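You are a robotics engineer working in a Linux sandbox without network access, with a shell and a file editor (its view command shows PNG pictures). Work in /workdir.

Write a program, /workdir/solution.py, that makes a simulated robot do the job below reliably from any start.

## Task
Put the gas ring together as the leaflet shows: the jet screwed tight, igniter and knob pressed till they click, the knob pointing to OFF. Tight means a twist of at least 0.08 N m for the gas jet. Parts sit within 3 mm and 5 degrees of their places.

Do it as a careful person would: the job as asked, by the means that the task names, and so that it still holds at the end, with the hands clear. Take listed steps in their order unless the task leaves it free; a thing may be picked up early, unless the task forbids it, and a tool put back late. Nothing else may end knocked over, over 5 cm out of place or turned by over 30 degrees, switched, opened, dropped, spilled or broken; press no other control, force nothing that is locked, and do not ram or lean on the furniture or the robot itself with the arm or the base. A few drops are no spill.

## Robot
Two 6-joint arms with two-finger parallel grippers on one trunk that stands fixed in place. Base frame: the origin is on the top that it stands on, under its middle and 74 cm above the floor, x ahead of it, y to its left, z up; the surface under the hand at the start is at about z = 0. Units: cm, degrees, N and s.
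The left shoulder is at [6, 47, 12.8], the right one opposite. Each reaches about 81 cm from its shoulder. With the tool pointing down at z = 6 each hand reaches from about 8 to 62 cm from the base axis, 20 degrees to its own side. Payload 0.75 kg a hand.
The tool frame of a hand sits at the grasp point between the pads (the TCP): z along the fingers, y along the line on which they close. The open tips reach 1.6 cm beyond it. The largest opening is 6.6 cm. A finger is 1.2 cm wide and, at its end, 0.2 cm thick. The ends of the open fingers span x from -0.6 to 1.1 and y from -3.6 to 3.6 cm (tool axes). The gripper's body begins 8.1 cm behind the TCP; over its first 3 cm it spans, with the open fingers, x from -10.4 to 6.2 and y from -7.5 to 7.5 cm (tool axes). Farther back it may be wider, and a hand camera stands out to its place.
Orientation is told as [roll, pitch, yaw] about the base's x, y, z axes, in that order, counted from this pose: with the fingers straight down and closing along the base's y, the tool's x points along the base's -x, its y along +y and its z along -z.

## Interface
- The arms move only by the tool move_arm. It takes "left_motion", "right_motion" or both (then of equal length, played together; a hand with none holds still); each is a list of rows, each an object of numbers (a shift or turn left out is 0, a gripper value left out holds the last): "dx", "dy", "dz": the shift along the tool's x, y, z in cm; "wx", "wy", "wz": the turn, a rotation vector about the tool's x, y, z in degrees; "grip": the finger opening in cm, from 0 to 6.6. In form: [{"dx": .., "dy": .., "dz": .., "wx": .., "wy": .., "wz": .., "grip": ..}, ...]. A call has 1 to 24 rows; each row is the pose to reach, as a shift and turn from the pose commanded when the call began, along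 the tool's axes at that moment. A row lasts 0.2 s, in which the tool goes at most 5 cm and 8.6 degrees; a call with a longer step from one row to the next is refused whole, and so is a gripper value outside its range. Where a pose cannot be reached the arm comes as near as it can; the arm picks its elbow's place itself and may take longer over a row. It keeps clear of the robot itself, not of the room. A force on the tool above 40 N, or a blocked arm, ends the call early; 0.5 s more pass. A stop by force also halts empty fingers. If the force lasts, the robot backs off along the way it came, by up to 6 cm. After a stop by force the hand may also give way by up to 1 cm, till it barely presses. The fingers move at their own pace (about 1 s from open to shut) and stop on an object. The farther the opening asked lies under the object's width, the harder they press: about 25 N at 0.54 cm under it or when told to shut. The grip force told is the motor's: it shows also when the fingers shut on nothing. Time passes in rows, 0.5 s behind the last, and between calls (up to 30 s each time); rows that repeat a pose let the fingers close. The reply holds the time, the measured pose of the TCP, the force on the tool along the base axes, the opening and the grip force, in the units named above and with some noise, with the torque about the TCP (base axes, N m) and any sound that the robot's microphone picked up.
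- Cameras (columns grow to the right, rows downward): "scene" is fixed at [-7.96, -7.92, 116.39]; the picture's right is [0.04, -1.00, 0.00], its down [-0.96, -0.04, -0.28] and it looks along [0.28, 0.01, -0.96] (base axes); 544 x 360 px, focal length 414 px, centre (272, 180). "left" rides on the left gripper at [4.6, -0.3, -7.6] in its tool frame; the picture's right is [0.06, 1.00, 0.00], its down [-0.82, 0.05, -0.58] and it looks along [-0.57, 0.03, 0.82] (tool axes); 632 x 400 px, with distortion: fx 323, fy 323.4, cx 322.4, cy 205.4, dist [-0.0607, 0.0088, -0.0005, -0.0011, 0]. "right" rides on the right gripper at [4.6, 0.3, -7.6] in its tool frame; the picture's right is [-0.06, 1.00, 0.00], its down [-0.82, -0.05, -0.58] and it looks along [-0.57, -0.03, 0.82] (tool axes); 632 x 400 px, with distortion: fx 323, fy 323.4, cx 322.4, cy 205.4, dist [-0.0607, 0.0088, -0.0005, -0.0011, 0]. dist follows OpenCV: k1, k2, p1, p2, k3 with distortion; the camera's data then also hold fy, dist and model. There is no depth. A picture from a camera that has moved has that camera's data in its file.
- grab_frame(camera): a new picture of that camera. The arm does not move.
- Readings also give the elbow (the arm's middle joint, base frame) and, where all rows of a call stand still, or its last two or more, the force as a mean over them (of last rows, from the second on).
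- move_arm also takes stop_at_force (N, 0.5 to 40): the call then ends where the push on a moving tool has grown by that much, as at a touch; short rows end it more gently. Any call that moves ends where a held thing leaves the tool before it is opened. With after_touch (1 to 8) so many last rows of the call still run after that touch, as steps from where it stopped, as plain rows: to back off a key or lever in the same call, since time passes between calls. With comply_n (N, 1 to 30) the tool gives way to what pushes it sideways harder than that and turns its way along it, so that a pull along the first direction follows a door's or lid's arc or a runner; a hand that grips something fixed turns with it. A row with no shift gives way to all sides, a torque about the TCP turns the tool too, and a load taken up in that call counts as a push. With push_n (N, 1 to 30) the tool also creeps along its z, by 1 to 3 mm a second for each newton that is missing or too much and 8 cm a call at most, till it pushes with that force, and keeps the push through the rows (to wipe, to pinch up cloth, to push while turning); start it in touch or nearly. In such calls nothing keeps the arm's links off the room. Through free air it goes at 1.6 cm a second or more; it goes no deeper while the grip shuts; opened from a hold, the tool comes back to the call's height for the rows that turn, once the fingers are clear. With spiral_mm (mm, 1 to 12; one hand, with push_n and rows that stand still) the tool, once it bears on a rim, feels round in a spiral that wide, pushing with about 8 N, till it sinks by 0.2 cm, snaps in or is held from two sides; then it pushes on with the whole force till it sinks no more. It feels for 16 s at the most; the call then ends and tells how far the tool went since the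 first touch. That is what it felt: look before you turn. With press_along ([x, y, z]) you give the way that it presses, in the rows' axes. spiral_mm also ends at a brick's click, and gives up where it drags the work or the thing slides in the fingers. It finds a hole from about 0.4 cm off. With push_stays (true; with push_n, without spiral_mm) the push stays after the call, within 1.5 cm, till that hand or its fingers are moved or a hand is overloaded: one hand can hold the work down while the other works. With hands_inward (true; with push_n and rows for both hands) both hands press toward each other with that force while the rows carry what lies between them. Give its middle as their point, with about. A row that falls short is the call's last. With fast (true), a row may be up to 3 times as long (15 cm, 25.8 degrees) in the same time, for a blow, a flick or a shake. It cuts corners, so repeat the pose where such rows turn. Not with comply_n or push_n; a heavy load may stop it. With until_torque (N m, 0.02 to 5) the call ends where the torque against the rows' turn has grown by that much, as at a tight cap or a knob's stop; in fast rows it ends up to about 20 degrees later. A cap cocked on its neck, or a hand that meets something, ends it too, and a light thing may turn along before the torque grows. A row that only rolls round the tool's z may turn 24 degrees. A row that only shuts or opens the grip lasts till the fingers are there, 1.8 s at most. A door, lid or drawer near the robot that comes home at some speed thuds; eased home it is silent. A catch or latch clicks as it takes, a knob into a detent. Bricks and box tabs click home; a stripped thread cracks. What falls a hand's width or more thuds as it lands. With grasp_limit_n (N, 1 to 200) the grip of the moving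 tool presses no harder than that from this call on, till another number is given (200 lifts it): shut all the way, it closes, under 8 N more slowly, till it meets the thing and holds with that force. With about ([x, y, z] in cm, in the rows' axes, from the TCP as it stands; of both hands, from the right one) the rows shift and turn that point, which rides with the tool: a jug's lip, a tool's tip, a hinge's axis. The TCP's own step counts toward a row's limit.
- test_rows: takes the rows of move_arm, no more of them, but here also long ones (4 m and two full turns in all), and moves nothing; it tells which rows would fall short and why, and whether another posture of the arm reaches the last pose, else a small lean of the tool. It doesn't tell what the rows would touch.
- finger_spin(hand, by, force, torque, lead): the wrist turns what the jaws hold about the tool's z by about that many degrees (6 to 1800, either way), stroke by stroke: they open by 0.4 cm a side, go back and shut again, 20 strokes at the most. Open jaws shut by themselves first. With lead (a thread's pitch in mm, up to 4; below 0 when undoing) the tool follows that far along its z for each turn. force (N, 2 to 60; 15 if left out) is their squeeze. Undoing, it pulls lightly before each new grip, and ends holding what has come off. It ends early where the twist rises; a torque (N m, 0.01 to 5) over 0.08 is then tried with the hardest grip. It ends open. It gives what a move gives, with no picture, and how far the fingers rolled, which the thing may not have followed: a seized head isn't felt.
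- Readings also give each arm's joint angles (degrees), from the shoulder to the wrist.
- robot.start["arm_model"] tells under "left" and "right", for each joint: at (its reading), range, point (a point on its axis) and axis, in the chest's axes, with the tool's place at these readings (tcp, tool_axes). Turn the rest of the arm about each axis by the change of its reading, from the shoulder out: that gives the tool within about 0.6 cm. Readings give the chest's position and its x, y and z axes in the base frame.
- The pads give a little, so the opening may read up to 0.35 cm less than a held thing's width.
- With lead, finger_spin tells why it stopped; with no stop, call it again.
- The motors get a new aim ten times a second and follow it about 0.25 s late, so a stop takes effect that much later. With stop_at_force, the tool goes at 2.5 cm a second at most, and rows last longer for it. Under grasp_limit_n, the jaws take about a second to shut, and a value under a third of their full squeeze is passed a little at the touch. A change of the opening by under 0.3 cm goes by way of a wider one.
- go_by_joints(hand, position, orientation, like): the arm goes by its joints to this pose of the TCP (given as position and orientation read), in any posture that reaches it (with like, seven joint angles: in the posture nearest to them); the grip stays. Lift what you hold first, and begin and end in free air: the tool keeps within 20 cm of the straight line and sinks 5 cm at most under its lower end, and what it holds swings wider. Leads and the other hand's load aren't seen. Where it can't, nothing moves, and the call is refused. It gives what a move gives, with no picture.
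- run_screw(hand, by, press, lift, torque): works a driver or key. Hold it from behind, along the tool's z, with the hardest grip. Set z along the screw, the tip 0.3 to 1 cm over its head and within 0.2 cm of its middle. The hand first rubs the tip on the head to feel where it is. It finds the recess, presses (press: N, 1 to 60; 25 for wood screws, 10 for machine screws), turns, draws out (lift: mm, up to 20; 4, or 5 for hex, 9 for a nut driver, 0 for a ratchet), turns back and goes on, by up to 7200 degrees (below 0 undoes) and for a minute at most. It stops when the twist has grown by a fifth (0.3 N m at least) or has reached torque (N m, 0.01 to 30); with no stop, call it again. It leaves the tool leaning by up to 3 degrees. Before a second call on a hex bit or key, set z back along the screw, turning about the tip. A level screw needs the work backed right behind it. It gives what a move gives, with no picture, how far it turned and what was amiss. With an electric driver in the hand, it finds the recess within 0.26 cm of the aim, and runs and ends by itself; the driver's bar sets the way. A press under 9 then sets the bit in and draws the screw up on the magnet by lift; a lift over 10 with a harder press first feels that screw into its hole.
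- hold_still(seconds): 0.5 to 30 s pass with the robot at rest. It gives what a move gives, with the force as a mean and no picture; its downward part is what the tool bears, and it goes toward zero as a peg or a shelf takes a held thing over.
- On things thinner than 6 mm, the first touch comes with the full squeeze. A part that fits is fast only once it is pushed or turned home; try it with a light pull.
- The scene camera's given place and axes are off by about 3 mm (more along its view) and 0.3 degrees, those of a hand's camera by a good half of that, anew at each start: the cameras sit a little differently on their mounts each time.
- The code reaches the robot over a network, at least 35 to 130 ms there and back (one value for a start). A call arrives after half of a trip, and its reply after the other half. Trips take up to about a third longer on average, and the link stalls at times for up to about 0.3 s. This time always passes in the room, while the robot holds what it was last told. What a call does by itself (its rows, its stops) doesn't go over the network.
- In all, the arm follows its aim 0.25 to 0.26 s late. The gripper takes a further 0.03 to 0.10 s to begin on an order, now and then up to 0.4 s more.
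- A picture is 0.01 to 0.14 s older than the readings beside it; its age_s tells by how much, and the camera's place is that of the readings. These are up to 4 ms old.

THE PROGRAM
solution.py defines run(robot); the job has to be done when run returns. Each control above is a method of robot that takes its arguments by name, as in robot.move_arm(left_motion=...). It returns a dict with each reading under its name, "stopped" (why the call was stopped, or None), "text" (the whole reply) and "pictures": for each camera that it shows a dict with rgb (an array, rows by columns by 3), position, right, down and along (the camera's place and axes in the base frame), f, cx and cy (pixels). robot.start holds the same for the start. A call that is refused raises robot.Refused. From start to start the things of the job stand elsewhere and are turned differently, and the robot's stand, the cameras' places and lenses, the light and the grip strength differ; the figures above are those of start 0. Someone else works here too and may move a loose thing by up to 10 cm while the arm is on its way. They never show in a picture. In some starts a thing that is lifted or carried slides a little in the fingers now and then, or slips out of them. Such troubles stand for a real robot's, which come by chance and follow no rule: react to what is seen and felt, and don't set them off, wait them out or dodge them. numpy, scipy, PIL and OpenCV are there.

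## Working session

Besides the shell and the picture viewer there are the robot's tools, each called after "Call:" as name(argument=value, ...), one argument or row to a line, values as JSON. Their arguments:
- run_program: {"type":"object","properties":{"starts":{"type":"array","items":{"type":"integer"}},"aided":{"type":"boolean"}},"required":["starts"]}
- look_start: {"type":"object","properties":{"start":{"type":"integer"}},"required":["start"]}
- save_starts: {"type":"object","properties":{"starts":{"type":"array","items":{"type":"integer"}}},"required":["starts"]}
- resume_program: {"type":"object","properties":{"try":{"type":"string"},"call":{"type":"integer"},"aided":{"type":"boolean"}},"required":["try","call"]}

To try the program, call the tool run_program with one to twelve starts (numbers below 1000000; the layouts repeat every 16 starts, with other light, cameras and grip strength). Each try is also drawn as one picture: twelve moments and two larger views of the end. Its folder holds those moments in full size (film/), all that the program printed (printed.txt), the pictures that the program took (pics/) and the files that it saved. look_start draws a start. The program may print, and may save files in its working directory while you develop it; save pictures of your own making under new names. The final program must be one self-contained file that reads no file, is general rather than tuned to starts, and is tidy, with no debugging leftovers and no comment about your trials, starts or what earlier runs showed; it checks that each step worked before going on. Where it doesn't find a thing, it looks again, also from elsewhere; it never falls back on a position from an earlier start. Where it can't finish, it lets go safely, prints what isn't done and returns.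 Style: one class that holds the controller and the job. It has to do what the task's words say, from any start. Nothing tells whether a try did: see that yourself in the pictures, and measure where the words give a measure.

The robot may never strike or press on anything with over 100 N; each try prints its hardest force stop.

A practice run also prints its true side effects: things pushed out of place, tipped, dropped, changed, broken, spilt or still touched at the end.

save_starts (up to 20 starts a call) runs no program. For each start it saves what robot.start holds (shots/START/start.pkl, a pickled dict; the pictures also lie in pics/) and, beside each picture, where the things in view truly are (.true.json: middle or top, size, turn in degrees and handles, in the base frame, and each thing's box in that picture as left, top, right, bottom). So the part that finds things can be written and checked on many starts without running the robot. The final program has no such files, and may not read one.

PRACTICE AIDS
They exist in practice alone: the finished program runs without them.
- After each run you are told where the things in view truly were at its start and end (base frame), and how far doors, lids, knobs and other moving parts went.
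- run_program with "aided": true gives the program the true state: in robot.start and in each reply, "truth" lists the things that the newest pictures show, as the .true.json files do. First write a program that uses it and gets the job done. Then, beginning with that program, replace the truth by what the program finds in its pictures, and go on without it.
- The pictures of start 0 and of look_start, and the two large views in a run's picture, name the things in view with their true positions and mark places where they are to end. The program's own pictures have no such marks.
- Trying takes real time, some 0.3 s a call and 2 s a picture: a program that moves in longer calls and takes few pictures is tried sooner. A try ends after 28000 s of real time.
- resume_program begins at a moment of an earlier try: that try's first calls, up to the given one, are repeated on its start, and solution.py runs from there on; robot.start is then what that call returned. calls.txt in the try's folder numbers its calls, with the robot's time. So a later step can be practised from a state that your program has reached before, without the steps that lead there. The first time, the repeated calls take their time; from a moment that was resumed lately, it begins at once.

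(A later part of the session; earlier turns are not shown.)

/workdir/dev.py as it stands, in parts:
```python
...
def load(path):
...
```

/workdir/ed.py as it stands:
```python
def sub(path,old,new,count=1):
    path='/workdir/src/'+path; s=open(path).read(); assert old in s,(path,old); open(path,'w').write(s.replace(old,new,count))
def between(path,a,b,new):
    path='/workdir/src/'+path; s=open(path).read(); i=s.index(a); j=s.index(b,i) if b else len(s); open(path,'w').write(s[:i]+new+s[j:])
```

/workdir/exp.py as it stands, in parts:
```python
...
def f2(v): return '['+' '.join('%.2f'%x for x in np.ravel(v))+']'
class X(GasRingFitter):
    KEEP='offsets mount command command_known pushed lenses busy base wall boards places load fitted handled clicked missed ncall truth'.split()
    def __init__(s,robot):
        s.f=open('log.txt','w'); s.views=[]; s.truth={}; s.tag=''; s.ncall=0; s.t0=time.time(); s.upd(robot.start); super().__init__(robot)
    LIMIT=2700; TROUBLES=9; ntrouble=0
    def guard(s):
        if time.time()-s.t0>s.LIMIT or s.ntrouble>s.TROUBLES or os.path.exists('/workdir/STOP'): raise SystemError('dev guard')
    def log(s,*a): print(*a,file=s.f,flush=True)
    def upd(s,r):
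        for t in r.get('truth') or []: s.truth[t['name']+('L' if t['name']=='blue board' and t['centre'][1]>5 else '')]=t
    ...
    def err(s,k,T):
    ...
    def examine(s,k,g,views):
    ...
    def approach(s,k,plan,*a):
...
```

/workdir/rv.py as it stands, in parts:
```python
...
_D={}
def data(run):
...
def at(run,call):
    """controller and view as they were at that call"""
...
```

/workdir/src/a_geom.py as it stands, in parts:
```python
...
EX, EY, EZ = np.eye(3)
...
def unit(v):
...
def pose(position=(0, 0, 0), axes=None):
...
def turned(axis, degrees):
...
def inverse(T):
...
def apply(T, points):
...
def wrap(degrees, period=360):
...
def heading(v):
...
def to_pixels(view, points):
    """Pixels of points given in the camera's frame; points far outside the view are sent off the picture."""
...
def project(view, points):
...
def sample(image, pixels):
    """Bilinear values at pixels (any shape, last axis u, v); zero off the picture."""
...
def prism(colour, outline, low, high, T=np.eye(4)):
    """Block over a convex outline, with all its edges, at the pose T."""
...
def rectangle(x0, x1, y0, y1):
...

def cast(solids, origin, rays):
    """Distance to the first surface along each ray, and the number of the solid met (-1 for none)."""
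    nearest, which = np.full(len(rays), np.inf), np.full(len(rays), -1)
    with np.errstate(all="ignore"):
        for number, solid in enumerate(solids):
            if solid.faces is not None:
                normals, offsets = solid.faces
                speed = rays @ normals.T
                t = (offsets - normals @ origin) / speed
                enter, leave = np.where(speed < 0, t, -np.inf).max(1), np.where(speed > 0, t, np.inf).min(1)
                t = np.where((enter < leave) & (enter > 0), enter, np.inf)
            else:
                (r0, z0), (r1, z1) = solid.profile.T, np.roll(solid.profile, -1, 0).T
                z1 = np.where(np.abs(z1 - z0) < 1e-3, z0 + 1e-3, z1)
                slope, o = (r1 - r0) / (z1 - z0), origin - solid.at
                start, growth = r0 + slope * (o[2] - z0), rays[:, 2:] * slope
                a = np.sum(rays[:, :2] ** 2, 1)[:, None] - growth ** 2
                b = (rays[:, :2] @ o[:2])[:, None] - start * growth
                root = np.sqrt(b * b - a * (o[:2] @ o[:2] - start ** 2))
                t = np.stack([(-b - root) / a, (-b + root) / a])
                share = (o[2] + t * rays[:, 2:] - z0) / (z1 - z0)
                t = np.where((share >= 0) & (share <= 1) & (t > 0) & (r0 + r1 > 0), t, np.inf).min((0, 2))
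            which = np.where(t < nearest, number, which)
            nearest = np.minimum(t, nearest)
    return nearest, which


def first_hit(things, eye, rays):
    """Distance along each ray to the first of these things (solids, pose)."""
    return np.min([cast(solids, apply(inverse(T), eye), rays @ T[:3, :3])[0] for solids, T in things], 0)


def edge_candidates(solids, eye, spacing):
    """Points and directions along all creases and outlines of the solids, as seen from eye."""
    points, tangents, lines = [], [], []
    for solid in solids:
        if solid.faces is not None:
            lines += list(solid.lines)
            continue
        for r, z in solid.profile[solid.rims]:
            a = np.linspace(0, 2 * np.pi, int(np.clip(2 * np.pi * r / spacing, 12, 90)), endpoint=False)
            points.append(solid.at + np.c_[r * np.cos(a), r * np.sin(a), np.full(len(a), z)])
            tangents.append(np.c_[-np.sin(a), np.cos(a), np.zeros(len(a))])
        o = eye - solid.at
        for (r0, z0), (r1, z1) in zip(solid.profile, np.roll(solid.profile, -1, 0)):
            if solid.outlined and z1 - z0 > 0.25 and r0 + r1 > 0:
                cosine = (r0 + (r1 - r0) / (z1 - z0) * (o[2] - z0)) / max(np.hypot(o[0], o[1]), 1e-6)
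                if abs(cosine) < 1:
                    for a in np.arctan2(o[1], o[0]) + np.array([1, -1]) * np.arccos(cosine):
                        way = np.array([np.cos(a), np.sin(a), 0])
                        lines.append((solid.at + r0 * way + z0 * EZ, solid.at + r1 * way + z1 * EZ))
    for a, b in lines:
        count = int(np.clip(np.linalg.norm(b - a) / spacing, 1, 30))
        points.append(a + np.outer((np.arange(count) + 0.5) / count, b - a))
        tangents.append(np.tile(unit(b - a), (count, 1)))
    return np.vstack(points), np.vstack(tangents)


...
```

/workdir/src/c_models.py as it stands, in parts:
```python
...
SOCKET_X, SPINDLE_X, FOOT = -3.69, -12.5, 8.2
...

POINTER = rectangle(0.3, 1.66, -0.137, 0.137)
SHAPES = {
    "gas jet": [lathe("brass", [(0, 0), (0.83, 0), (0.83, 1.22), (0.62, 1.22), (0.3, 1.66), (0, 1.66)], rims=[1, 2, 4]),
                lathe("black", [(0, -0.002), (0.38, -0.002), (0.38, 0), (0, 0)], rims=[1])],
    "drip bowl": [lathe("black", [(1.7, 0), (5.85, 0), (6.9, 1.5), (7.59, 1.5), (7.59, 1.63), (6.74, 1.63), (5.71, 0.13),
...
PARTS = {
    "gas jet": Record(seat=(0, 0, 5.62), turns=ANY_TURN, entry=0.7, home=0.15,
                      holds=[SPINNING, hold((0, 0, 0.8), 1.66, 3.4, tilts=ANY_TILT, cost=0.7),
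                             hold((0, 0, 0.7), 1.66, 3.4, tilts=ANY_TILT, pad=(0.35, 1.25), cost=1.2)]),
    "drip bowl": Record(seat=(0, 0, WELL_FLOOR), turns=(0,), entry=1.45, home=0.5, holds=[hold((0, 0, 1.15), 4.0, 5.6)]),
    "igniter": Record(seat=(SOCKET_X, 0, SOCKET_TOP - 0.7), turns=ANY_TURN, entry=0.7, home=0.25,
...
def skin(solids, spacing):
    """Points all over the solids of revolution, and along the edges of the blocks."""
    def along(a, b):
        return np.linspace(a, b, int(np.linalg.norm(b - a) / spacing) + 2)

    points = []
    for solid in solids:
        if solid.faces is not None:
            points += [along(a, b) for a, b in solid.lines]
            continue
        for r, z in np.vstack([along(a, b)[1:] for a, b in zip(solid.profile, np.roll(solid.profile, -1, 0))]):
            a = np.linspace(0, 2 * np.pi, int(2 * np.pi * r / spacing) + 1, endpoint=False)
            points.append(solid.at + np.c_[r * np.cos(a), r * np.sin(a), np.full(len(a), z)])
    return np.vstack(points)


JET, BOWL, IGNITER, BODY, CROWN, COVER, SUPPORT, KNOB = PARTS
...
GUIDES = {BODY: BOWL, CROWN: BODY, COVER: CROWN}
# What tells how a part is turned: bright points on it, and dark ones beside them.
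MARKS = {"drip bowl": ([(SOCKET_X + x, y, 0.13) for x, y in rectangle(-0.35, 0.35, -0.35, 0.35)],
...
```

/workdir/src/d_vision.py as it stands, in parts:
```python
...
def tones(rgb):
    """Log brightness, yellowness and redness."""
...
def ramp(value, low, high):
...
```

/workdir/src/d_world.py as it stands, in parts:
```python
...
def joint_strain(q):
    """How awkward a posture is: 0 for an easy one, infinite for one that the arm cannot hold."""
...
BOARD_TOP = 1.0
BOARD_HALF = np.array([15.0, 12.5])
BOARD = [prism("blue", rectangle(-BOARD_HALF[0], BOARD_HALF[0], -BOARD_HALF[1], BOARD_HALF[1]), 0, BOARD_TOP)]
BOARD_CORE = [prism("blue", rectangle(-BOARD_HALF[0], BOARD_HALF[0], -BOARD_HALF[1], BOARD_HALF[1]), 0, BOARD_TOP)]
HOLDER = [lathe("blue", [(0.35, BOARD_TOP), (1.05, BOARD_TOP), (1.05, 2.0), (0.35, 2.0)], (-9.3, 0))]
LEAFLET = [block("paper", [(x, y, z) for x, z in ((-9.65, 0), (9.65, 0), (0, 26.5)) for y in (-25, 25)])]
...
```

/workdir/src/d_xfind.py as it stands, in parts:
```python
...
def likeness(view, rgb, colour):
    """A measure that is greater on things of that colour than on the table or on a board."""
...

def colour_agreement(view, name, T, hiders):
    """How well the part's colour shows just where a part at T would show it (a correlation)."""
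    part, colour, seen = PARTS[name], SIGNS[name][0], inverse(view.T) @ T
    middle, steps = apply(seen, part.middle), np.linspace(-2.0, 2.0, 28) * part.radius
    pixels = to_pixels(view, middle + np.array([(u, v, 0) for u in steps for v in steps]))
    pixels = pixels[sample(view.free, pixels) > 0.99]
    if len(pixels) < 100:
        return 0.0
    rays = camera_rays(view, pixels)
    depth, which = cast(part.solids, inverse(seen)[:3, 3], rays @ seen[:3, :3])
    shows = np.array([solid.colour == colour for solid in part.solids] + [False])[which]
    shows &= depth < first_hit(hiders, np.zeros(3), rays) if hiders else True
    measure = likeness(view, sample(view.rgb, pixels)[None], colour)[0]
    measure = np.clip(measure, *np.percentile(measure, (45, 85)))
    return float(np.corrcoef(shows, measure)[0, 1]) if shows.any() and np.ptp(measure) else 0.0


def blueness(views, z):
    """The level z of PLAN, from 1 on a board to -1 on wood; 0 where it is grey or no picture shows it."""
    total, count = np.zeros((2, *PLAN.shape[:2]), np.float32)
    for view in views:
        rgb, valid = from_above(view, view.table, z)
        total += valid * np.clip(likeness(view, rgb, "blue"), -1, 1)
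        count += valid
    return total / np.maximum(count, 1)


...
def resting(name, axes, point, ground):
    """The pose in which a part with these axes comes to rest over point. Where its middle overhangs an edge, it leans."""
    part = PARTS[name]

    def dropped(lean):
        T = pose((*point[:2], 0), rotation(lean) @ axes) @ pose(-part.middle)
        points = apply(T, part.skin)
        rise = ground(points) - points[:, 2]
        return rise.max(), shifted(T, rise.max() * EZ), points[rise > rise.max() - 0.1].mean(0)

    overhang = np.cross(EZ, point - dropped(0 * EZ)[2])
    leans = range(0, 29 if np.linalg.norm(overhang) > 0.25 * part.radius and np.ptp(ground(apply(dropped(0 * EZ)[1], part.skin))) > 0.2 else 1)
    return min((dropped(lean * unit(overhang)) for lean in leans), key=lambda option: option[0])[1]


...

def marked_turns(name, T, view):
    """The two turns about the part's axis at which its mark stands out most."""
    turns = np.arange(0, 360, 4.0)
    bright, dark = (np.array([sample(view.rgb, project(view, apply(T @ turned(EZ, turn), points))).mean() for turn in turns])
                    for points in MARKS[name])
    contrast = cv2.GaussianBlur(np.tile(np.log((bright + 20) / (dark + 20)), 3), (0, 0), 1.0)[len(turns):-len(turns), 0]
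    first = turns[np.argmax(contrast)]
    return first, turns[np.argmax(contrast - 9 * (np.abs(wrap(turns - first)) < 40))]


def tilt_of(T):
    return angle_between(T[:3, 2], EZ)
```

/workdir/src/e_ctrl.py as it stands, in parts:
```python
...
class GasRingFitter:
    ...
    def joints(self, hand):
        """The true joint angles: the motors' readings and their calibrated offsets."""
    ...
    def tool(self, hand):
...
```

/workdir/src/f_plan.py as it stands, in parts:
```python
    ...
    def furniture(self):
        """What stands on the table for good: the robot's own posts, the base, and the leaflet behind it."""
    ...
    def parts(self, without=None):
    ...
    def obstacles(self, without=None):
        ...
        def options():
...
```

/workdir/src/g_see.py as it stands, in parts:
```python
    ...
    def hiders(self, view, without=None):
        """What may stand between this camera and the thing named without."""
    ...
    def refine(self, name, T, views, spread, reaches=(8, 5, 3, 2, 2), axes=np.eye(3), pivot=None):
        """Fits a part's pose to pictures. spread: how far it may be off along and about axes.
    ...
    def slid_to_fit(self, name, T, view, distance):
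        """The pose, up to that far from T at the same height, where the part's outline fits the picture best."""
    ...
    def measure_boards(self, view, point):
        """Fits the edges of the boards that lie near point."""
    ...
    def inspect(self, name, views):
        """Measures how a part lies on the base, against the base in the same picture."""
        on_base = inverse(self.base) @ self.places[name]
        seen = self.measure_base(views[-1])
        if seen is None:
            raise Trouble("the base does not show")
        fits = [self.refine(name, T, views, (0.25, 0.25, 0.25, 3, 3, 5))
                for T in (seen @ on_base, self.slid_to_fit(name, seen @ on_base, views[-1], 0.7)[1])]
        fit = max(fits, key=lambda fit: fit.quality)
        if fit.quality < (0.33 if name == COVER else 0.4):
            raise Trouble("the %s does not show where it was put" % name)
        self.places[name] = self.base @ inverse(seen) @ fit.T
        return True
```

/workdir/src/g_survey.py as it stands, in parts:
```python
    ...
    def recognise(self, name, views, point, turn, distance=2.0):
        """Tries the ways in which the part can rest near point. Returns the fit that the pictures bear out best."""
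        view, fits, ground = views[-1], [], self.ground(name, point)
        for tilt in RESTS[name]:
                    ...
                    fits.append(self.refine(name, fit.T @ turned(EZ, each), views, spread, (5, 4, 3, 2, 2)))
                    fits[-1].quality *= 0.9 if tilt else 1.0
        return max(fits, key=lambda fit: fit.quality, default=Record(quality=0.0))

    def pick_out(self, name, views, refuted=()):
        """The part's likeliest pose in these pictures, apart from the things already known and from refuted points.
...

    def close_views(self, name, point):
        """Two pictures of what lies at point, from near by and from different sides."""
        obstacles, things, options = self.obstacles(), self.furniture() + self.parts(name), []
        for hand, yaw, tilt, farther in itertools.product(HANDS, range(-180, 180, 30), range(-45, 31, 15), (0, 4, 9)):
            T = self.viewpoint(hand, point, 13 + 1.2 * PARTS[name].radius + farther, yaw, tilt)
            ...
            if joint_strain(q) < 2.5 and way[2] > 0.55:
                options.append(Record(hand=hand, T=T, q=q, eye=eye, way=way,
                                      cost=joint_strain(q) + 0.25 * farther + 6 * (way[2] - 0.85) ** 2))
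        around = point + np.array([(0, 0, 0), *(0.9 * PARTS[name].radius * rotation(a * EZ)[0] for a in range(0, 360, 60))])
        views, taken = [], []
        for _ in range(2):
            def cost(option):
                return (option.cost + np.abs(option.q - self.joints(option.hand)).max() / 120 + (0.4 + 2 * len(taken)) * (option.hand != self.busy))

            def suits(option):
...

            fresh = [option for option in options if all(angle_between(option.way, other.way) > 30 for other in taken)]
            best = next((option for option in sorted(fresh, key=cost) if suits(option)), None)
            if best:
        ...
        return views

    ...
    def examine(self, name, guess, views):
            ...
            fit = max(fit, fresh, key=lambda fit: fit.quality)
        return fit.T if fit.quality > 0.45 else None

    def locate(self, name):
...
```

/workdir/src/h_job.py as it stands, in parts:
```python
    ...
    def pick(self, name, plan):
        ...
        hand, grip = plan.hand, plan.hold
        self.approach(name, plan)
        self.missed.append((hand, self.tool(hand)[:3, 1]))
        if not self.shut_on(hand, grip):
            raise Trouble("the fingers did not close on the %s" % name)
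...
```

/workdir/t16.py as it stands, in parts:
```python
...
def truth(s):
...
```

View /workdir/v/a.png

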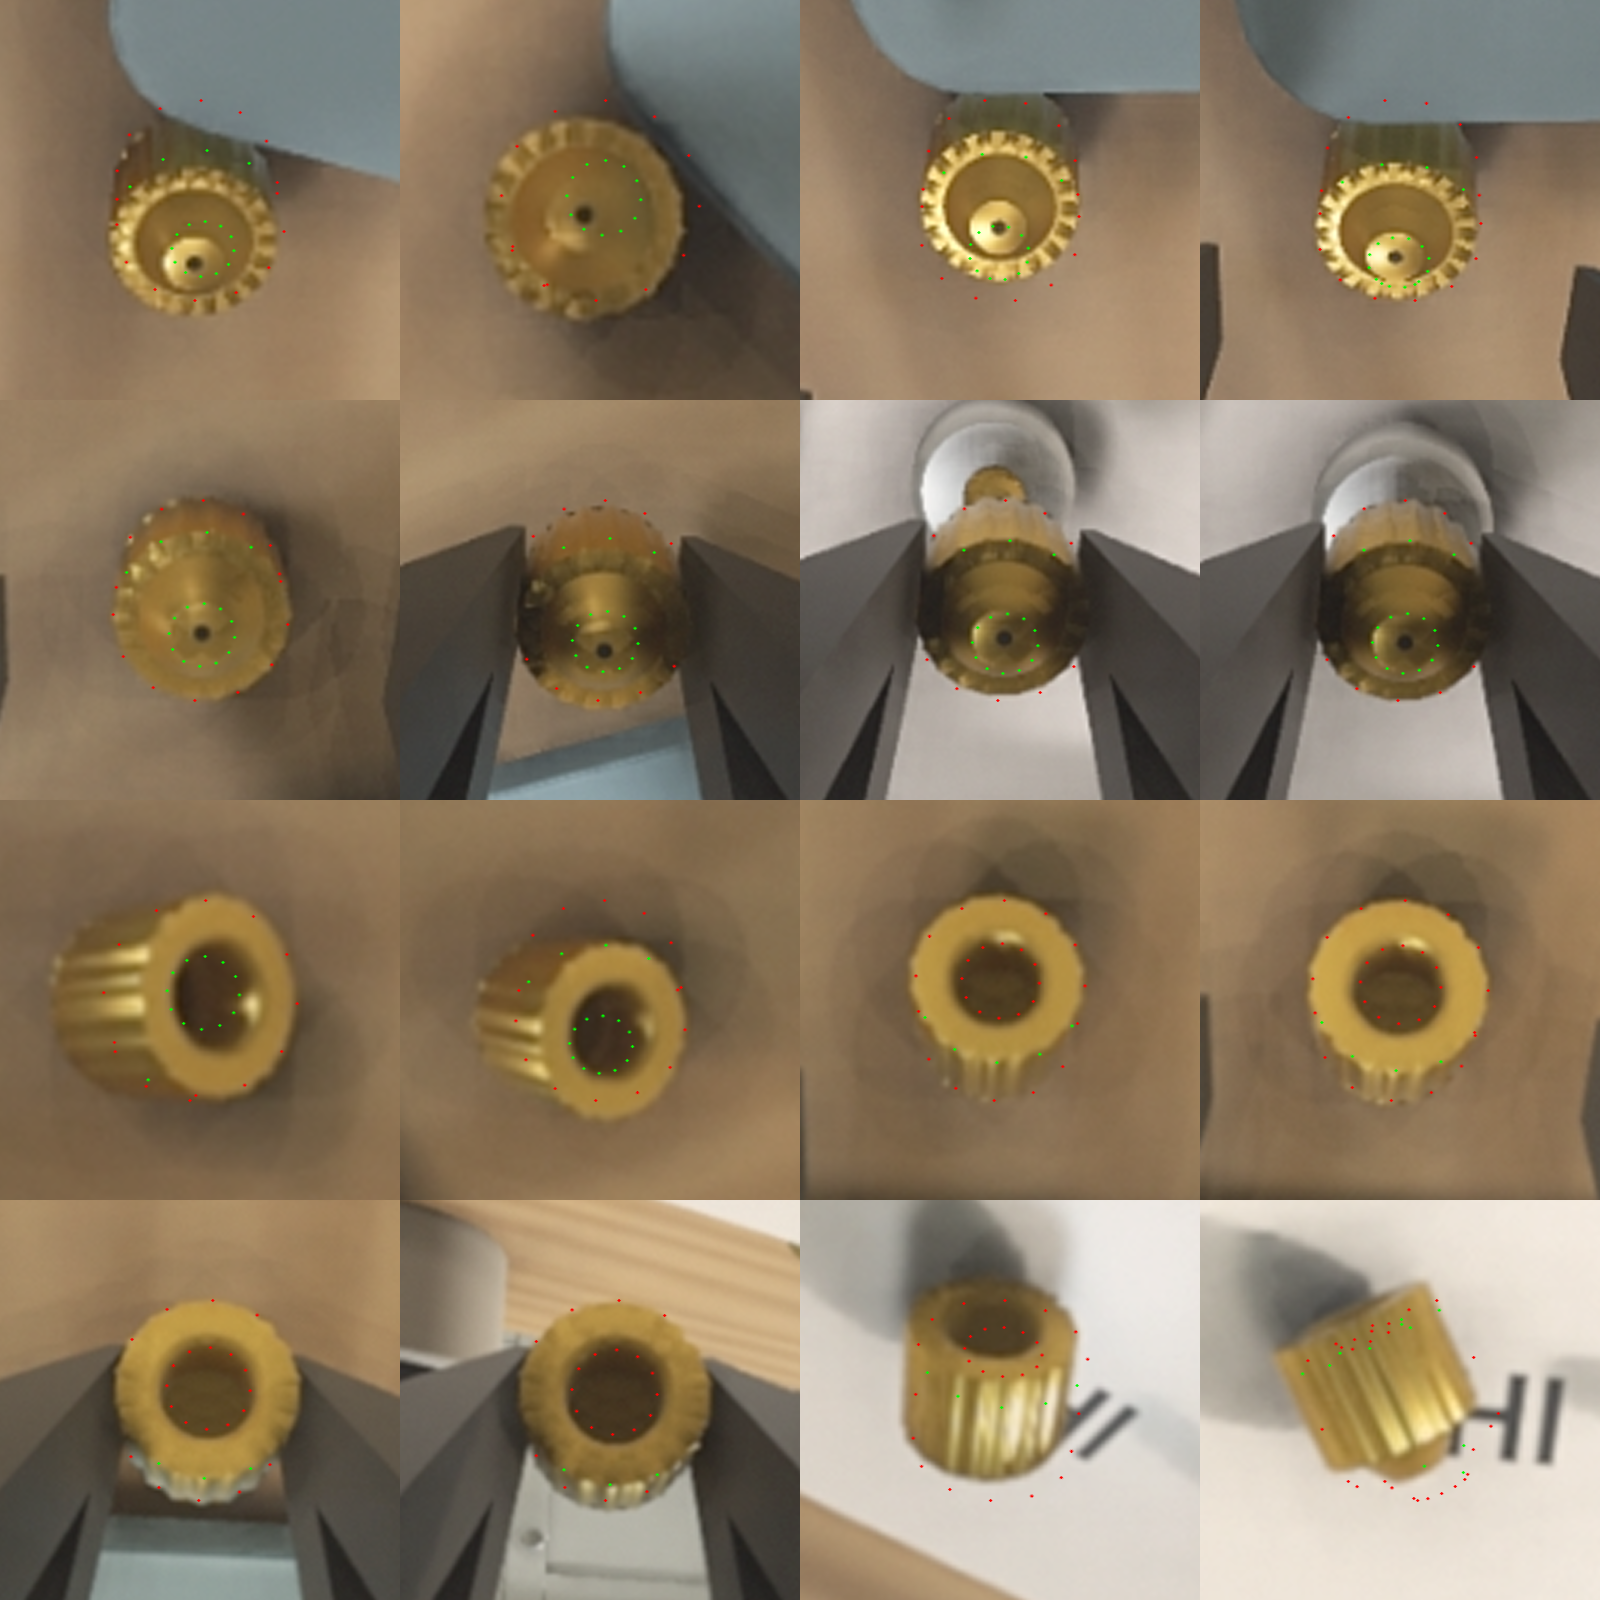

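```bash
cd /workdir; python - <<'E'
from ed import *
between('d_xfind.py','def colour_agreement(','def blueness(','')
sub('d_world.py','''BOARD_CORE = [prism("blue", rectangle(-BOARD_HALF[0], BOARD_HALF[0], -BOARD_HALF[1], BOARD_HALF[1]), 0, BOARD_TOP)]
''','')
sub('g_see.py','BOARD_CORE','BOARD')
sub('c_models.py','[(0, -0.002), (0.38, -0.002), (0.38, 0), (0, 0)]','[(0, -0.002), (0.42, -0.002), (0.42, 0), (0, 0)]')
between('c_models.py','# What tells how a part is turned',None,'''# What tells how a part is turned: pairs of points on its mark and beside it.
MARKS = {BOWL: (circle(0.62, 0.13) + (SOCKET_X, 0, 0), circle(0.98, 0.13) + (SOCKET_X, 0, 0)),
         KNOB: ([(x, 0, 2.3) for x in (0.6, 0.9, 1.2, 1.5)], [(-x, 0, 2.3) for x in (0.6, 0.9, 1.2, 1.5)])}
''')
sub('a_geom.py','''def cast(solids''','''def circle(radius, z, count=16):
    angles = np.linspace(0, 2 * np.pi, count, endpoint=False)
    return np.c_[radius * np.cos(angles), radius * np.sin(angles), np.full(count, z)]


def cast(solids''')
sub('a_geom.py','''            a = np.linspace(0, 2 * np.pi, int(np.clip(2 * np.pi * r / spacing, 12, 90)), endpoint=False)
            points.append(solid.at + np.c_[r * np.cos(a), r * np.sin(a), np.full(len(a), z)])
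            tangents.append(np.c_[-np.sin(a), np.cos(a), np.zeros(len(a))])
''','''            rim = circle(r, z, int(np.clip(2 * np.pi * r / spacing, 12, 90)))
            points.append(solid.at + rim)
            tangents.append(np.cross(EZ, rim) / r)
''')
sub('c_models.py','''            a = np.linspace(0, 2 * np.pi, int(2 * np.pi * r / spacing) + 1, endpoint=False)
            points.append(solid.at + np.c_[r * np.cos(a), r * np.sin(a), np.full(len(a), z)])
''','''            points.append(solid.at + circle(r, z, int(2 * np.pi * r / spacing) + 1))
''')
between('d_xfind.py','def marked_turns(','def tilt_of(','''def marked_turns(name, T, view):
    """The two turns about the part's axis at which its mark stands out most, above all by being brighter."""
    turns = np.arange(0, 360, 2.0)
    on, beside = (project(view, [apply(T @ turned(EZ, turn), points) for turn in turns]) for points in MARKS[name])
    light, yellow, red = np.subtract(tones(sample(view.rgb, on)), tones(sample(view.rgb, beside)))
    contrast = np.tanh(1.5 * np.maximum(light, -0.4 * light) + 2 * np.hypot(yellow, red))
    contrast = np.mean(contrast * (sample(view.free, on) * sample(view.free, beside) > 0.99), 1)
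    contrast = cv2.GaussianBlur(np.tile(contrast, 3), (0, 0), 1.0)[len(turns):-len(turns), 0]
    first = turns[np.argmax(contrast)]
    return first, turns[np.argmax(contrast - 9 * (np.abs(wrap(turns - first)) < 40))]


def bore_agreement(view, T, hiders):
    """From 1, where the jet's end that faces the camera looks as it should (a dull bore or a brass nozzle), to -1."""
    facing, shades = unit(view.T[:3, 3] - T[:3, 3]) @ T[:3, 2], []
    for radius in (0.2, 0.64):
        points = apply(inverse(view.T) @ T, circle(radius, JET_BARREL * (facing > 0)))
        points = points[first_hit(hiders, np.zeros(3), unit(points)) > np.linalg.norm(points, axis=1)]
        if len(points) < 4:
            return 0.0
        shades.append(np.median(likeness(view, sample(view.rgb, to_pixels(view, points))[None], "brass")))
    return float(np.sign(facing) * ramp(abs(facing), 0.35, 0.65) * (1 - 2 * ramp(shades[1] - shades[0], 0.3, 0.9)))


''')
sub('a_geom.py','''    return np.min([cast(solids, apply(inverse(T), eye), rays @ T[:3, :3])[0] for solids, T in things], 0)''',
'''    return np.min([np.full(len(rays), np.inf), *(cast(solids, apply(inverse(T), eye), rays @ T[:3, :3])[0] for solids, T in things)], 0)''')
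sub('c_models.py','''POINTER = rectangle''','''JET_BARREL = 1.22
POINTER = rectangle''')
sub('c_models.py','(0.83, 1.22), (0.62, 1.22), (0.3, 1.66)','(0.83, JET_BARREL), (0.62, JET_BARREL), (0.3, 1.66)')
sub('g_survey.py','''    def close_views(self, name, point):
        """Two pictures of what lies at point, from near by and from different sides."""''','''    def close_views(self, name, point, axis=None):
        """Two pictures of what lies at point, from near by and from different sides; or one, as far along axis as can be."""''')
sub('g_survey.py','''                options.append(Record(hand=hand, T=T, q=q, eye=eye, way=way,
                                      cost=joint_strain(q) + 0.25 * farther + 6 * (way[2] - 0.85) ** 2))
''','''                askew = 6 * (way[2] - 0.85) ** 2 if axis is None else 12 * ramp(abs(way @ axis), 0.75, 0)
                cost = joint_strain(q) + 0.25 * farther + askew + self.chance.uniform(0, 0.3) * len(self.missed)
                options.append(Record(hand=hand, T=T, q=q, eye=eye, way=way, cost=cost))
''')
sub('g_survey.py','''        for _ in range(2):
            def cost(option):
                return (option.cost + np.abs(option.q - self.joints(option.hand)).max() / 120 + (0.4 + 2 * len(taken)) * (option.hand != self.busy))
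''','''        for _ in range(2 if axis is None else 1):
            def effort(option):
                return option.cost + np.abs(option.q - self.joints(option.hand)).max() / 120 + (0.4 + 2 * len(taken)) * (option.hand != self.busy)
''')
sub('g_survey.py','sorted(fresh, key=cost)','sorted(fresh, key=effort)')
sub('g_survey.py','things, options = self.obstacles(), self.furniture() + self.parts(name), []','things, options = self.obstacles(), self.furniture() + self.parts(name), []\n        things += [] if axis is None else [(BOARD, T) for T in self.boards]')
sub('g_survey.py','''        part = PARTS[name]
        fit = self.refine(name, self.slid_to_fit(name, guess, views[-1], 1.2)[1], views, (0.5, 0.5, 0.3, 5, 5, 10))
''','''        part = PARTS[name]
        self.measure_boards(views[-1], guess[:3, 3])
        fit = self.refine(name, self.slid_to_fit(name, guess, views[-1], 1.2)[1], views, (0.5, 0.5, 0.3, 5, 5, 10))
''')
sub('g_survey.py','''        return fit.T if fit.quality > 0.45 else None
''','''        if fit.quality < 0.45:
            return None
        return self.tell_ends(fit.T) if name == JET and 60 < tilt_of(fit.T) < 120 else fit.T

    def tell_ends(self, T):
        """The pose of a lying jet, T or its reverse, as a look at one of its ends shows it."""
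        self.places[JET] = T
        for view in self.close_views(JET, apply(T, PARTS[JET].middle), T[:3, 2]):
            self.measure_boards(view, T[:3, 3])
            fits = [self.refine(JET, self.slid_to_fit(JET, way, view, 0.5)[1], [view], (0.3, 0.3, 0.1, 3, 3, 5))
                    for way in (T, T @ pose(JET_BARREL * EZ) @ turned(EY, 180))]
            T = max(fits, key=lambda fit: fit.quality + 0.4 * bore_agreement(view, fit.T, self.hiders(view, JET))).T
        return T
''')
sub('g_survey.py','''                    fits[-1].quality *= 0.9 if tilt else 1.0
''','''                    fits[-1].quality *= 0.9 if tilt else 1.0
                    if name == JET:
                        fits[-1].quality *= 1 + 0.15 * bore_agreement(view, fits[-1].T, self.hiders(view, JET))
''')
sub('g_see.py','''        fits = [self.refine(name, T, views, (0.25, 0.25, 0.25, 3, 3, 5))
                for T in (seen @ on_base, self.slid_to_fit(name, seen @ on_base, views[-1], 0.7)[1])]
''','''        starts = [seen @ on_base, self.slid_to_fit(name, seen @ on_base, views[-1], 0.7)[1]]
        if name in MARKS:
            starts.append(starts[-1] @ turned(EZ, marked_turns(name, starts[-1], views[-1])[0]))
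        fits = [self.refine(name, T, views, (0.25, 0.25, 0.25, 3, 3, 5)) for T in starts]
''')
E
grep -n "missed" src/*.py | cut -c1-170
cat > t52.py <<'E'
# mark and bore tests over recorded views
from rv import *
import exp
res={BOWL:[],KNOB:[]}; bore=[]
for run in sys.argv[1:]:
    d=data(run)
    for p in d['views']:
        k=p['tag'].split(' ',1)[-1]
        if k not in (BOWL,KNOB,JET) or not p['tag'].startswith(('locate','approach')) or k not in p['inview']: continue
        s,v=at(run,p['call'])
        if k not in s.places or s.load[v.hand]: continue
        t=v.truth[k]; T=s.slid_to_fit(k,s.places[k],v,1.2)[1]; f=s.refine(k,T,[v],(.5,.5,.3,5,5,10))
        if f.quality<.35: continue
        if k==JET: bore.append('%s/%d T%.0f/%d %.1f'%(run[-2:],p['call'],tilt_of(f.T),t['tilt'],bore_agreement(v,f.T,s.hiders(v,JET))))
        elif p['tag'].startswith('locate'):
            res[k].append([round(wrap(heading((f.T@turned(EZ,m))[:2,0])-t['yaw']-90)) for m in marked_turns(k,f.T,v)][:1][0])
    from rv import _D; _D.clear()
print(res); print(bore)
E
python t52.py 032_start0 032_start19 032_start33 032_start7 029_start4 029_start13 026_start9 026_start2 2>&1 | cut -c1-2500
```

```text
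src/e_ctrl.py:32:        self.missed = []
src/f_plan.py:139:                    cost += sum(1.5 for other, way in self.missed if other == hand and abs(way @ T[:3, 1]) > 0.85)
src/g_survey.py:208:                cost = joint_strain(q) + 0.25 * farther + askew + self.chance.uniform(0, 0.3) * len(self.missed)
src/h_job.py:33:        self.missed.append((hand, self.tool(hand)[:3, 1]))
src/h_job.py:273:        self.missed, self.searches = [], 0
{'drip bowl': [0, -1, -4, -10, 1, 0, -1, -1, -5, -2, 1, 0, -1, -7, 0, 0, 0, 0, 0, -1, 0, -1, 0, 0, 0, 0, 0, -1, 0, 0, 0, 0, -1, 0], 'control knob': [-3, -90, -3, 95, -89, -60, -4, -3, 0, 0, -1, 0, 2, -1, -1, 1, 0, -1]}
['t0/76 T29/89 1.0', 't0/78 T35/89 0.0', 't0/80 T85/89 -1.0', 't0/82 T86/89 -1.0', 't0/85 T84/89 -1.0', 't0/87 T89/89 0.0', 't0/89 T86/89 -1.0', 't0/91 T83/89 -1.0', 't0/94 T84/89 -1.0', 't0/96 T88/89 0.0', 't0/98 T85/89 -1.0', 't0/103 T82/89 -1.0', 't0/106 T84/89 -1.0', 't0/108 T88/89 0.0', 't0/110 T84/89 -1.0', 't0/112 T83/89 -1.0', 't0/115 T83/89 -0.9', 't0/117 T85/89 0.0', 't0/119 T84/89 -1.0', 't0/124 T82/89 -1.0', 't0/127 T83/89 -1.0', 't0/129 T88/89 0.0', 't0/131 T84/89 -1.0', 't0/133 T83/89 -1.0', 't0/136 T84/89 -1.0', 't0/138 T89/89 0.0', 't0/140 T85/89 -1.0', 't0/145 T84/89 -1.0', 't0/148 T83/89 -1.0', 't0/150 T86/89 0.0', 't0/152 T87/89 -1.0', 't0/154 T85/89 -1.0', 't0/157 T83/89 -1.0', 't0/159 T88/89 0.0', 't0/161 T86/89 -1.0', 't0/163 T83/89 -1.0', 't0/166 T84/89 -0.9', 't0/168 T88/89 0.0', 't0/170 T86/89 -1.0', 't0/172 T85/89 -1.0', '19/70 T7/143 -1.0', '19/72 T144/143 1.0', '19/77 T144/143 1.0', '19/92 T92/89 1.0', '19/94 T89/89 -0.0', '19/96 T88/89 0.0', '19/101 T87/89 0.1', '19/123 T1/0 1.0', '19/126 T2/0 0.8', '19/183 T0/0 1.0', '33/78 T1/0 1.0', '33/80 T1/0 1.0', '33/82 T2/0 1.0', '33/86 T2/0 1.0', '33/110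 T1/0 1.0', '33/114 T1/0 1.0', '33/164 T0/0 1.0', 't7/73 T1/0 1.0', 't7/75 T1/0 1.0', 't7/77 T2/0 1.0', 't7/79 T2/0 1.0', 't7/106 T1/0 1.0', 't7/108 T1/0 1.0', 't7/177 T2/0 1.0', 't4/74 T1/0 1.0', 't4/76 T0/0 1.0', 't4/78 T1/0 1.0', 't4/80 T1/0 1.0', 't4/109 T1/0 1.0', 't4/113 T1/0 1.0', 't4/172 T3/0 1.0', '13/61 T0/0 1.0', '13/64 T1/0 1.0', '13/67 T1/0 1.0', '13/69 T3/0 1.0', '13/90 T0/0 1.0', '13/92 T1/0 1.0', '13/269 T2/0 1.0', '13/271 T2/0 1.0', '13/273 T1/0 1.0', '13/275 T1/0 1.0', '13/277 T0/0 1.0', '13/477 T1/0 1.0', '13/479 T2/0 1.0', '13/481 T0/0 1.0', '13/483 T1/0 1.0', '13/488 T1/0 1.0', '13/538 T1/0 1.0', 't9/81 T2/0 1.0', 't9/83 T6/0 1.0', 't9/85 T0/0 1.0', 't9/90 T0/0 1.0', 't9/116 T2/0 1.0', 't9/121 T1/0 1.0', 't9/132 T1/0 1.0', 't9/135 T2/0 1.0', 't9/137 T1/0 1.0', 't9/139 T1/0 1.0', 't9/142 T2/0 1.0', 't9/153 T1/0 1.0', 't2/70 T2/0 1.0', 't2/72 T1/0 1.0', 't2/74 T2/0 1.0', 't2/77 T2/0 1.0', 't2/111 T1/0 1.0', 't2/113 T2/0 1.0', 't2/120 T2/0 1.0']
```

```bash
cd /workdir; python - <<'E'
from ed import *
sub('h_job.py','''        self.approach(name, plan)
        self.missed.append((hand, self.tool(hand)[:3, 1]))
''','''        self.tried.append((hand, (self.places[name] @ plan.tool)[:3, 1]))
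        self.approach(name, plan)
''')
import re,glob
for p in glob.glob('src/*.py'):
    s=open(p).read(); open(p,'w').write(s.replace('self.missed','self.tried'))
E
sed -i 's/clicked missed ncall/clicked ncall/' exp.py
cat > t53.py <<'E'
# examine() regression over recorded pairs of close views
from rv import *
import exp,rv
only=os.environ.get('K')
for run in sys.argv[1:]:
    d=data(run); vs=d['views']; out=[]; seen={}
    for p,p2 in zip(vs,vs[1:]):
        k=p['tag'].split(' ',1)[-1]
        if not p['tag'].startswith('locate') or p2['tag']!=p['tag'] or k not in p2['inview'] or p2['call']-p['call']>4 or (only and only not in k): continue
        s,v2=at(run,p2['call']); _,v1=at(run,p['call'])
        if k not in s.places or s.load[v2.hand] or k in s.fitted: continue
        seen[k]=seen.get(k,0)+1
        if seen[k]>2: continue
        s.close_views=lambda *a: [v1]; s.truth=v2.truth
        t0=time.time(); T=s.examine(k,s.places[k],[v1,v2])
        print(run,p2['call'],k[:8],'NONE' if T is None else exp.X.err(s,k,T)+(' ax'+exp.f2(T[:2,2]) if tilt_of(T)>40 else ''),'%.1fs'%(time.time()-t0),flush=True)
    rv._D.clear()
E
(python t53.py 032_start0 032_start19 032_start33 032_start7 > /tmp/a.txt 2>&1 &  python t53.py 029_start4 029_start13 026_start9 026_start2 > /tmp/b.txt 2>&1; wait); cat /tmp/a.txt /tmp/b.txt | cut -c1-110
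```

```text
032_start0 78 gas jet err[0.40 -0.55 0.16] T85/89 ax[-0.07 -0.99] 3.6s
032_start0 87 gas jet err[0.40 -0.18 0.15] T95/89 ax[0.10 0.99] 2.9s
032_start19 70 gas jet err[-0.09 0.02 -0.02] T147/143 ax[0.04 -0.54] 1.6s
032_start19 94 gas jet err[0.21 0.15 0.07] T92/89 ax[-0.88 -0.48] 0.2s
032_start19 187 drip bow err[-0.50 0.06 0.02] T0/0 y-1 0.5s
032_start19 233 drip bow err[0.09 -0.03 -0.07] T1/1 y-2 0.2s
032_start19 270 igniter err[0.05 0.10 -0.04] T88/90 ax[-0.22 -0.98] 0.9s
032_start19 285 igniter err[0.04 0.13 -0.13] T90/90 ax[-0.21 -0.98] 1.0s
032_start19 346 burner b err[-0.32 0.25 -0.14] T0/0 2.4s
032_start19 386 flame cr err[0.02 0.18 -0.23] T0/0 0.3s
032_start19 421 burner c err[-0.52 0.21 -0.02] T1/0 0.1s
032_start19 461 pan supp err[0.01 -0.07 0.15] T0/0 y0 0.7s
032_start19 518 control  err[0.02 0.18 0.07] T1/0 y-2 1.3s
032_start33 80 gas jet err[-0.30 -0.03 -0.05] T1/0 4.8s
032_start33 168 drip bow err[-0.27 -0.01 -0.31] T0/0 y0 0.4s
032_start33 209 igniter err[-0.22 0.08 0.00] T0/0 1.3s
032_start33 254 burner b err[-0.13 -0.09 -0.06] T0/0 3.2s
032_start33 284 flame cr err[-0.36 0.13 -0.21] T1/0 0.2s
032_start33 325 burner c err[-0.24 -0.06 0.11] T0/0 0.4s
032_start33 367 pan supp err[-0.19 -0.04 0.04] T0/0 y1 0.8s
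032_start33 400 control  err[-0.30 -0.10 0.11] T21/22 y-3 2.0s
032_start33 428 control  err[-0.22 0.07 0.11] T1/0 y1 0.2s
032_start7 73 gas jet err[0.04 0.19 -0.11] T1/0 1.4s
032_start7 75 gas jet err[-0.09 0.22 -0.16] T1/0 1.5s
032_start7 182 drip bow err[0.11 0.17 0.07] T0/0 y-1 0.5s
032_start7 222 drip bow err[0.29 0.19 0.00] T1/0 y-1 0.2s
032_start7 227 igniter err[-0.21 0.07 -0.07] T2/0 0.9s
032_start7 258 burner b err[0.18 0.09 0.04] T56/57 ax[0.25 -0.79] 2.6s
032_start7 295 flame cr err[0.26 0.09 0.11] T0/0 0.2s
032_start7 325 burner c err[0.26 0.28 -0.02] T0/0 0.3s
032_start7 360 pan supp err[-0.09 0.11 -0.01] T0/0 y0 0.8s
032_start7 372 pan supp NONE 0.4s
032_start7 467 control  err[-0.18 0.03 -0.18] T23/23 y-4 1.6s
032_start7 481 control  NONE 1.9s
029_start4 76 gas jet err[-0.22 0.20 -0.12] T1/0 1.9s
029_start4 176 drip bow err[0.56 0.43 -0.08] T0/0 y0 0.6s
029_start4 216 drip bow err[0.28 0.42 -0.12] T0/0 y-0 0.2s
029_start4 221 igniter err[-0.08 0.18 0.01] T1/0 0.9s
029_start4 260 burner b err[0.34 0.13 0.02] T1/0 2.1s
029_start4 296 flame cr err[0.41 0.33 -0.02] T10/11 0.6s
029_start4 328 burner c err[0.64 0.27 -0.04] T1/0 0.2s
029_start4 362 pan supp err[-0.35 0.59 0.15] T4/3 y1 1.1s
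029_start4 411 pan supp err[0.22 0.50 0.06] T0/0 y1 0.3s
029_start4 453 control  err[0.01 0.50 -0.15] T1/0 y1 1.4s
029_start4 471 control  NONE 0.6s
029_start13 64 gas jet err[0.77 -0.28 0.08] T1/0 1.3s
029_start13 273 gas jet err[1.17 0.03 -0.10] T1/0 0.1s
029_start13 543 drip bow err[0.80 -0.30 -0.25] T0/0 y-0 0.4s
029_start13 603 igniter err[0.88 -0.11 0.04] T0/0 0.9s
029_start13 634 burner b err[0.84 -0.18 -0.11] T1/0 2.0s
029_start13 683 burner b NONE 2.0s
029_start13 749 flame cr err[0.74 -0.26 -0.19] T0/0 0.3s
029_start13 779 burner c err[0.90 -0.23 -0.02] T1/0 0.3s
029_start13 833 pan supp err[0.82 -0.35 0.33] T0/0 y-0 0.7s
029_start13 875 control  err[0.68 -0.31 0.03] T0/0 y-0 1.2s
026_start9 83 gas jet err[-0.30 -0.37 -0.07] T1/0 2.9s
026_start9 137 gas jet err[-0.21 -0.36 -0.00] T1/0 0.1s
026_start9 157 drip bow err[-0.47 -0.33 -0.12] T1/0 y0 0.4s
026_start9 194 igniter err[-0.45 -0.35 -0.02] T1/0 1.1s
026_start9 232 burner b err[-0.46 -0.30 -0.09] T0/0 2.4s
026_start9 268 flame cr err[-0.38 -0.18 -0.08] T1/0 0.5s
026_start9 309 burner c err[-0.44 -0.21 0.01] T5/5 0.4s
026_start9 359 burner c err[-0.49 -0.23 -0.02] T5/5 0.3s
026_start2 72 gas jet err[-0.42 -0.08 -0.09] T1/0 1.6s
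026_start2 125 drip bow err[-0.67 -0.31 -0.08] T0/0 y-0 0.4s
026_start2 142 drip bow NONE 0.3s
026_start2 355 igniter err[-0.34 -0.08 0.12] T0/0 0.9s
026_start2 388 burner b err[-0.65 -0.08 -0.12] T0/0 1.8s
026_start2 425 flame cr err[-0.54 -0.09 -0.10] T12/13 0.4s
026_start2 442 flame cr err[-0.56 -0.01 0.23] T0/0 0.3s
026_start2 483 burner c err[-0.73 -0.06 -0.01] T1/0 0.2s
026_start2 532 burner c err[-0.40 -0.24 0.10] T0/0 0.1s
```

```bash
cd /workdir; for r in 33 7 19; do grep -h "twist\|INSPECT gas" runs/032_start$r/log.txt | cut -c1-110; echo; done; sed -n '/CHECKPOINT 355/,$p' runs/032_start7/log.txt | grep -v "^     base\|^  load" | cut -c1-170
```

```text
INSPECT gas jet #107 q0.76 SEEN [-0.02 0.05 0.47] y75.1 t1.3 TRUE [0.00 0.00 0.35] y66.0 t0 True
  twist (288, 12) 288 False [-0.10 -0.02 0.35] #123  0.25] y141.0 t0
  twist (288, 12) 288 False [0.03 0.01 0.11] #130  0.15] y216.0 t0
  twist (288, 12) 288 False [-0.01 0.12 0.07] #134  0.05] y-71.0 t0
  twist (288, 12) 230 True [-0.11 -0.00 -0.07] #138  0.05] y61.0 t0
  twist (24, 3) 1 True [-0.04 0.03 -0.08] #143  0.05] y59.0 t0
  twist (24, 3) 1 True [-0.08 -0.00 -0.07] #149  0.05] y57.0 t0
  twist (15, 7.5) 15 False [0.02 0.08 0.01] #155  0.05] y50.0 t0
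  twist (15, 7.5) 15 False [-0.05 0.02 0.01] #162  0.05] y50.0 t0
INSPECT gas jet #164 q0.77 SEEN [0.02 -0.02 -0.01] y-0.0 t0.1 TRUE [0.00 0.00 0.05] y50.0 t0 True

INSPECT gas jet #104 q0.74 SEEN [0.01 -0.05 0.32] y-59.7 t0.2 TRUE [0.00 0.00 0.35] y-54.0 t0 True
  twist (288, 12) 288 False [0.12 0.04 0.65] #119  0.35] y12.0 t0
  twist (288, 12) 288 False [-0.13 0.11 0.04] #126  0.35] y85.0 t0
  twist (288, 12) 288 False [0.33 0.06 0.13] #131 03 0.25] y161.0 t0
  twist (288, 12) 288 False [0.11 0.06 -0.13] #137 03 0.15] y236.0 t0
  twist (288, 12) 133 True [-0.43 0.08 -0.20] #141 03 0.05] y105.0 t0
  twist (24, 3) 24 False [-0.14 0.02 -0.15] #149 03 0.05] y83.0 t0
  twist (288, 12) 114 True [-0.13 0.18 -0.16] #155 03 0.05] y-31.0 t0
  twist (24, 3) 7 True [-0.11 0.03 -0.00] #160 03 0.05] y-38.0 t0
  twist (24, 3) 1 True [-0.04 -0.02 0.04] #166 03 0.05] y-42.0 t0
  twist (15, 7.5) 15 False [-0.01 -0.01 0.08] #171 03 0.05] y-49.0 t0
  twist (15, 7.5) 15 False [-0.06 -0.04 0.07] #175 03 0.05] y-49.0 t0
INSPECT gas jet #177 q0.74 SEEN [0.03 0.02 -0.02] y0.0 t1.1 TRUE [-0.00 -0.03 0.05] y-49.0 t0 True

INSPECT gas jet #94 q0.67 SEEN [-12.24 4.83 0.41] y25.4 t92.4 TRUE [-12.28 4.83 0.35] y209.0 t89 False
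INSPECT gas jet #120 q0.75 SEEN [0.01 0.05 0.43] y-89.5 t2.4 TRUE [0.00 -0.04 0.35] y243.0 t0 True
  twist (288, 12) 288 False [0.05 -0.08 0.48] #134 4 0.25] y-43.0 t0
  twist (288, 12) 288 False [0.01 0.01 0.22] #139 4 0.15] y39.0 t0
  twist (288, 12) 288 False [-0.00 -0.02 0.04] #145 4 0.05] y112.0 t0
  twist (288, 12) 236 True [-0.06 -0.23 -0.06] #151 6 0.05] y234.0 t0
  twist (24, 3) 0 True [0.05 -0.12 -0.03] #159 6 0.05] y231.0 t0
  twist (24, 3) 1 True [0.17 -0.21 0.02] #166 6 0.05] y229.0 t0
  twist (15, 7.5) 15 False [0.17 -0.19 -0.02] #174 4 0.05] y227.0 t0
  twist (15, 7.5) 15 False [0.05 -0.16 -0.01] #181 4 0.05] y227.0 t0
INSPECT gas jet #183 q0.78 SEEN [0.05 -0.04 0.06] y-0.0 t0.1 TRUE [0.00 -0.04 0.05] y227.0 t0 True

CHECKPOINT 355 pan support t=513 real=726
located pan support #360 [32.40 28.22 1.15] err[-0.09 0.11 -0.01] T0/0 y0
approach pan support left tilt -5 cost 0.7 pad [0.35 1.05] goal [31.94 4.32 6.12] T0 real=735
  down q0.82 err[-0.11 0.21 -0.14] T0/0 y-0 miss [0.06 0.02 0.03 -0.03 -0.10 0.22] #365 F[1.40 -1.10 1.50] w6.19
    #367 t=530.5 ['stopped in row 3 (left hand): the held thing left the tool; the commanded pose is now the measured one']
!! TROUBLE in try_part #367 the pan support slipped out of the fingers
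  examine failed pan support #372 2 [33.02 27.98 1.00] err[0.02 -0.52 -0.16] T0/0 y17
  search pan support #372-438 [33.11 29.31 1.03] err[0.10 0.77 -0.13] T1/0 y0
located pan support #442 [32.88 28.72 1.03] err[-0.12 0.21 -0.13] T0/0 y0
approach pan support left tilt -5 cost 0.8 pad [0.35 1.05] goal [31.94 4.32 6.12] T0 real=894
  down q0.71 err[-0.07 0.26 -0.06] T0/0 y-0 miss [0.05 -0.02 0.06 0.07 0.09 0.18] #448 F[1.30 -0.50 0.60] w6.19
      SEEN [0.38 -0.17 2.81] y89.8 t0.8 TRUE [0.40 -0.24 2.74] y89.0 t0
      SEEN [0.03 -0.11 1.11] y89.4 t0.3 TRUE [-0.00 -0.03 1.14] y89.0 t1
  lined up [0.04 -0.02 0.57 0.92 0.11 -0.07] #457 F[0.20 1.80 -4.90] w4.77
  lowered -0.03 [0.10 -0.14 -0.04 -0.20 -0.13 -0.20] #458 F[3.40 -3.70 -1.10] w4.77 TRUE [0.10 -0.03 0.04] y89.0 t0
      SEEN [0.11 -0.11 -0.04] y89.9 t0.3 TRUE [0.10 -0.03 0.04] y89.0 t0
  press_home True #459 F[3.40 -3.70 -1.10] w4.77
INSPECT pan support #463 q0.78 SEEN [0.00 -0.11 0.02] y90.2 t0.1 TRUE [0.10 -0.03 0.04] y89.0 t0 True
CHECKPOINT 463 control knob t=686 real=936
located control knob #467 [24.52 48.40 0.66] err[-0.19 0.03 -0.18] T23/23 y-4
approach control knob left tilt -10 cost 0.6 pad [0.35 1.05] goal [19.34 4.45 6.20] T0 real=947
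  down q0.77 err[-0.20 -0.02 -0.23] T22/23 y-3 miss [0.08 0.01 0.06 -0.27 0.09 -0.11] #472 F[-2.50 0.60 13.10] w3.17
    #476 t=708.8 ['heard: thud', 'stopped in row 20 (left hand): the held thing left the tool; the commanded pose is now the measured one']
!! TROUBLE in try_part #476 the control knob slipped out of the fingers
  examine failed control knob #481 2 [24.07 8.88 8.64] err[-0.85 -9.00 8.53] T19/0 y1
located control knob #485 [25.30 18.24 0.07] err[-0.03 0.31 0.02] T2/0 y0
approach control knob left tilt -10 cost 2.4 pad [0.35 1.05] goal [19.63 9.16 6.00] T0 real=996
  down q0.43 err[0.02 0.19 -0.00] T2/0 y0 miss [-0.01 -0.04 0.00 -0.19 -0.18 0.19] #494 F[0.90 0.40 0.50] w5.18
  lowered 0.72 [-0.02 -0.07 0.72 -0.49 -0.06 0.20] #502 F[-1.20 2.00 13.50] w3.51 TRUE [0.38 4.88 -0.15] y61.0 t1
INSPECT control knob #509 q0.82 SEEN [0.30 4.79 -0.04] y61.1 t0.5 TRUE [0.38 4.88 -0.15] y61.0 t0 False
located control knob #509 [19.43 9.03 6.16] err[0.03 0.12 0.11] T1/0 y-1
approach control knob right tilt -15 cost 0.5 pad [0.35 1.05] goal [19.15 4.23 6.20] T0 real=1043
  down q0.79 err[0.49 0.17 -0.07] T1/0 y-1 miss [0.14 -0.02 -0.01 0.42 1.28 0.09] #519 F[2.40 -1.40 3.50] w3.16
      SEEN [0.19 -0.09 3.51] y0.5 t0.7 TRUE [0.30 -0.12 3.35] y0.0 t1
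      SEEN [-0.05 -0.06 1.85] y-0.5 t0.3 TRUE [-0.00 0.09 1.75] y0.0 t2
  lined up [-0.01 -0.03 1.50 -0.53 -0.69 0.18] #535 F[-1.00 -3.20 0.50] w1.29
  lowered 1.21 [0.11 0.11 1.21 0.44 -0.44 -0.10] #536 F[-1.70 -1.60 11.40] w1.29 TRUE [0.20 0.18 1.25] y0.0 t2
    #537 t=788.0 ['the right tool went since the first touch: [-0.12, -0.13, -1.17]', 'heard: snap', 'stopped in row 2 (right hand): it sank and bears again, or is held f
  SPIRAL [-0.13 -0.12 -1.16 0.70 0.35 0.08] #537 F[0.60 1.20 -0.10] w1.30 TRUE [-0.00 0.09 0.05] y0.0 t0
  press_home True #537 F[0.60 1.20 -0.10] w1.30
INSPECT control knob #541 q0.80 SEEN [-0.04 -0.00 0.11] y0.3 t1.4 TRUE [-0.00 0.09 0.05] y0.0 t0 True
INSPECT burner cover #545 q0.49 SEEN [-0.10 -0.02 0.11] y-29.9 t0.2 TRUE [0.00 0.07 0.05] y63.0 t0 True
located burner cover #545 [31.84 4.42 8.16] err[0.24 0.12 0.06] T0/0
INSPECT pan support #549 q0.82 SEEN [0.06 -0.04 0.01] y90.0 t0.3 TRUE [0.10 -0.03 0.04] y89.0 t0 True
located pan support #549 [31.93 4.33 6.13] err[0.23 0.12 -0.03] T0/0 y0
END t=804 real=1159 calls 550 cpu=91 mem=400 8
```

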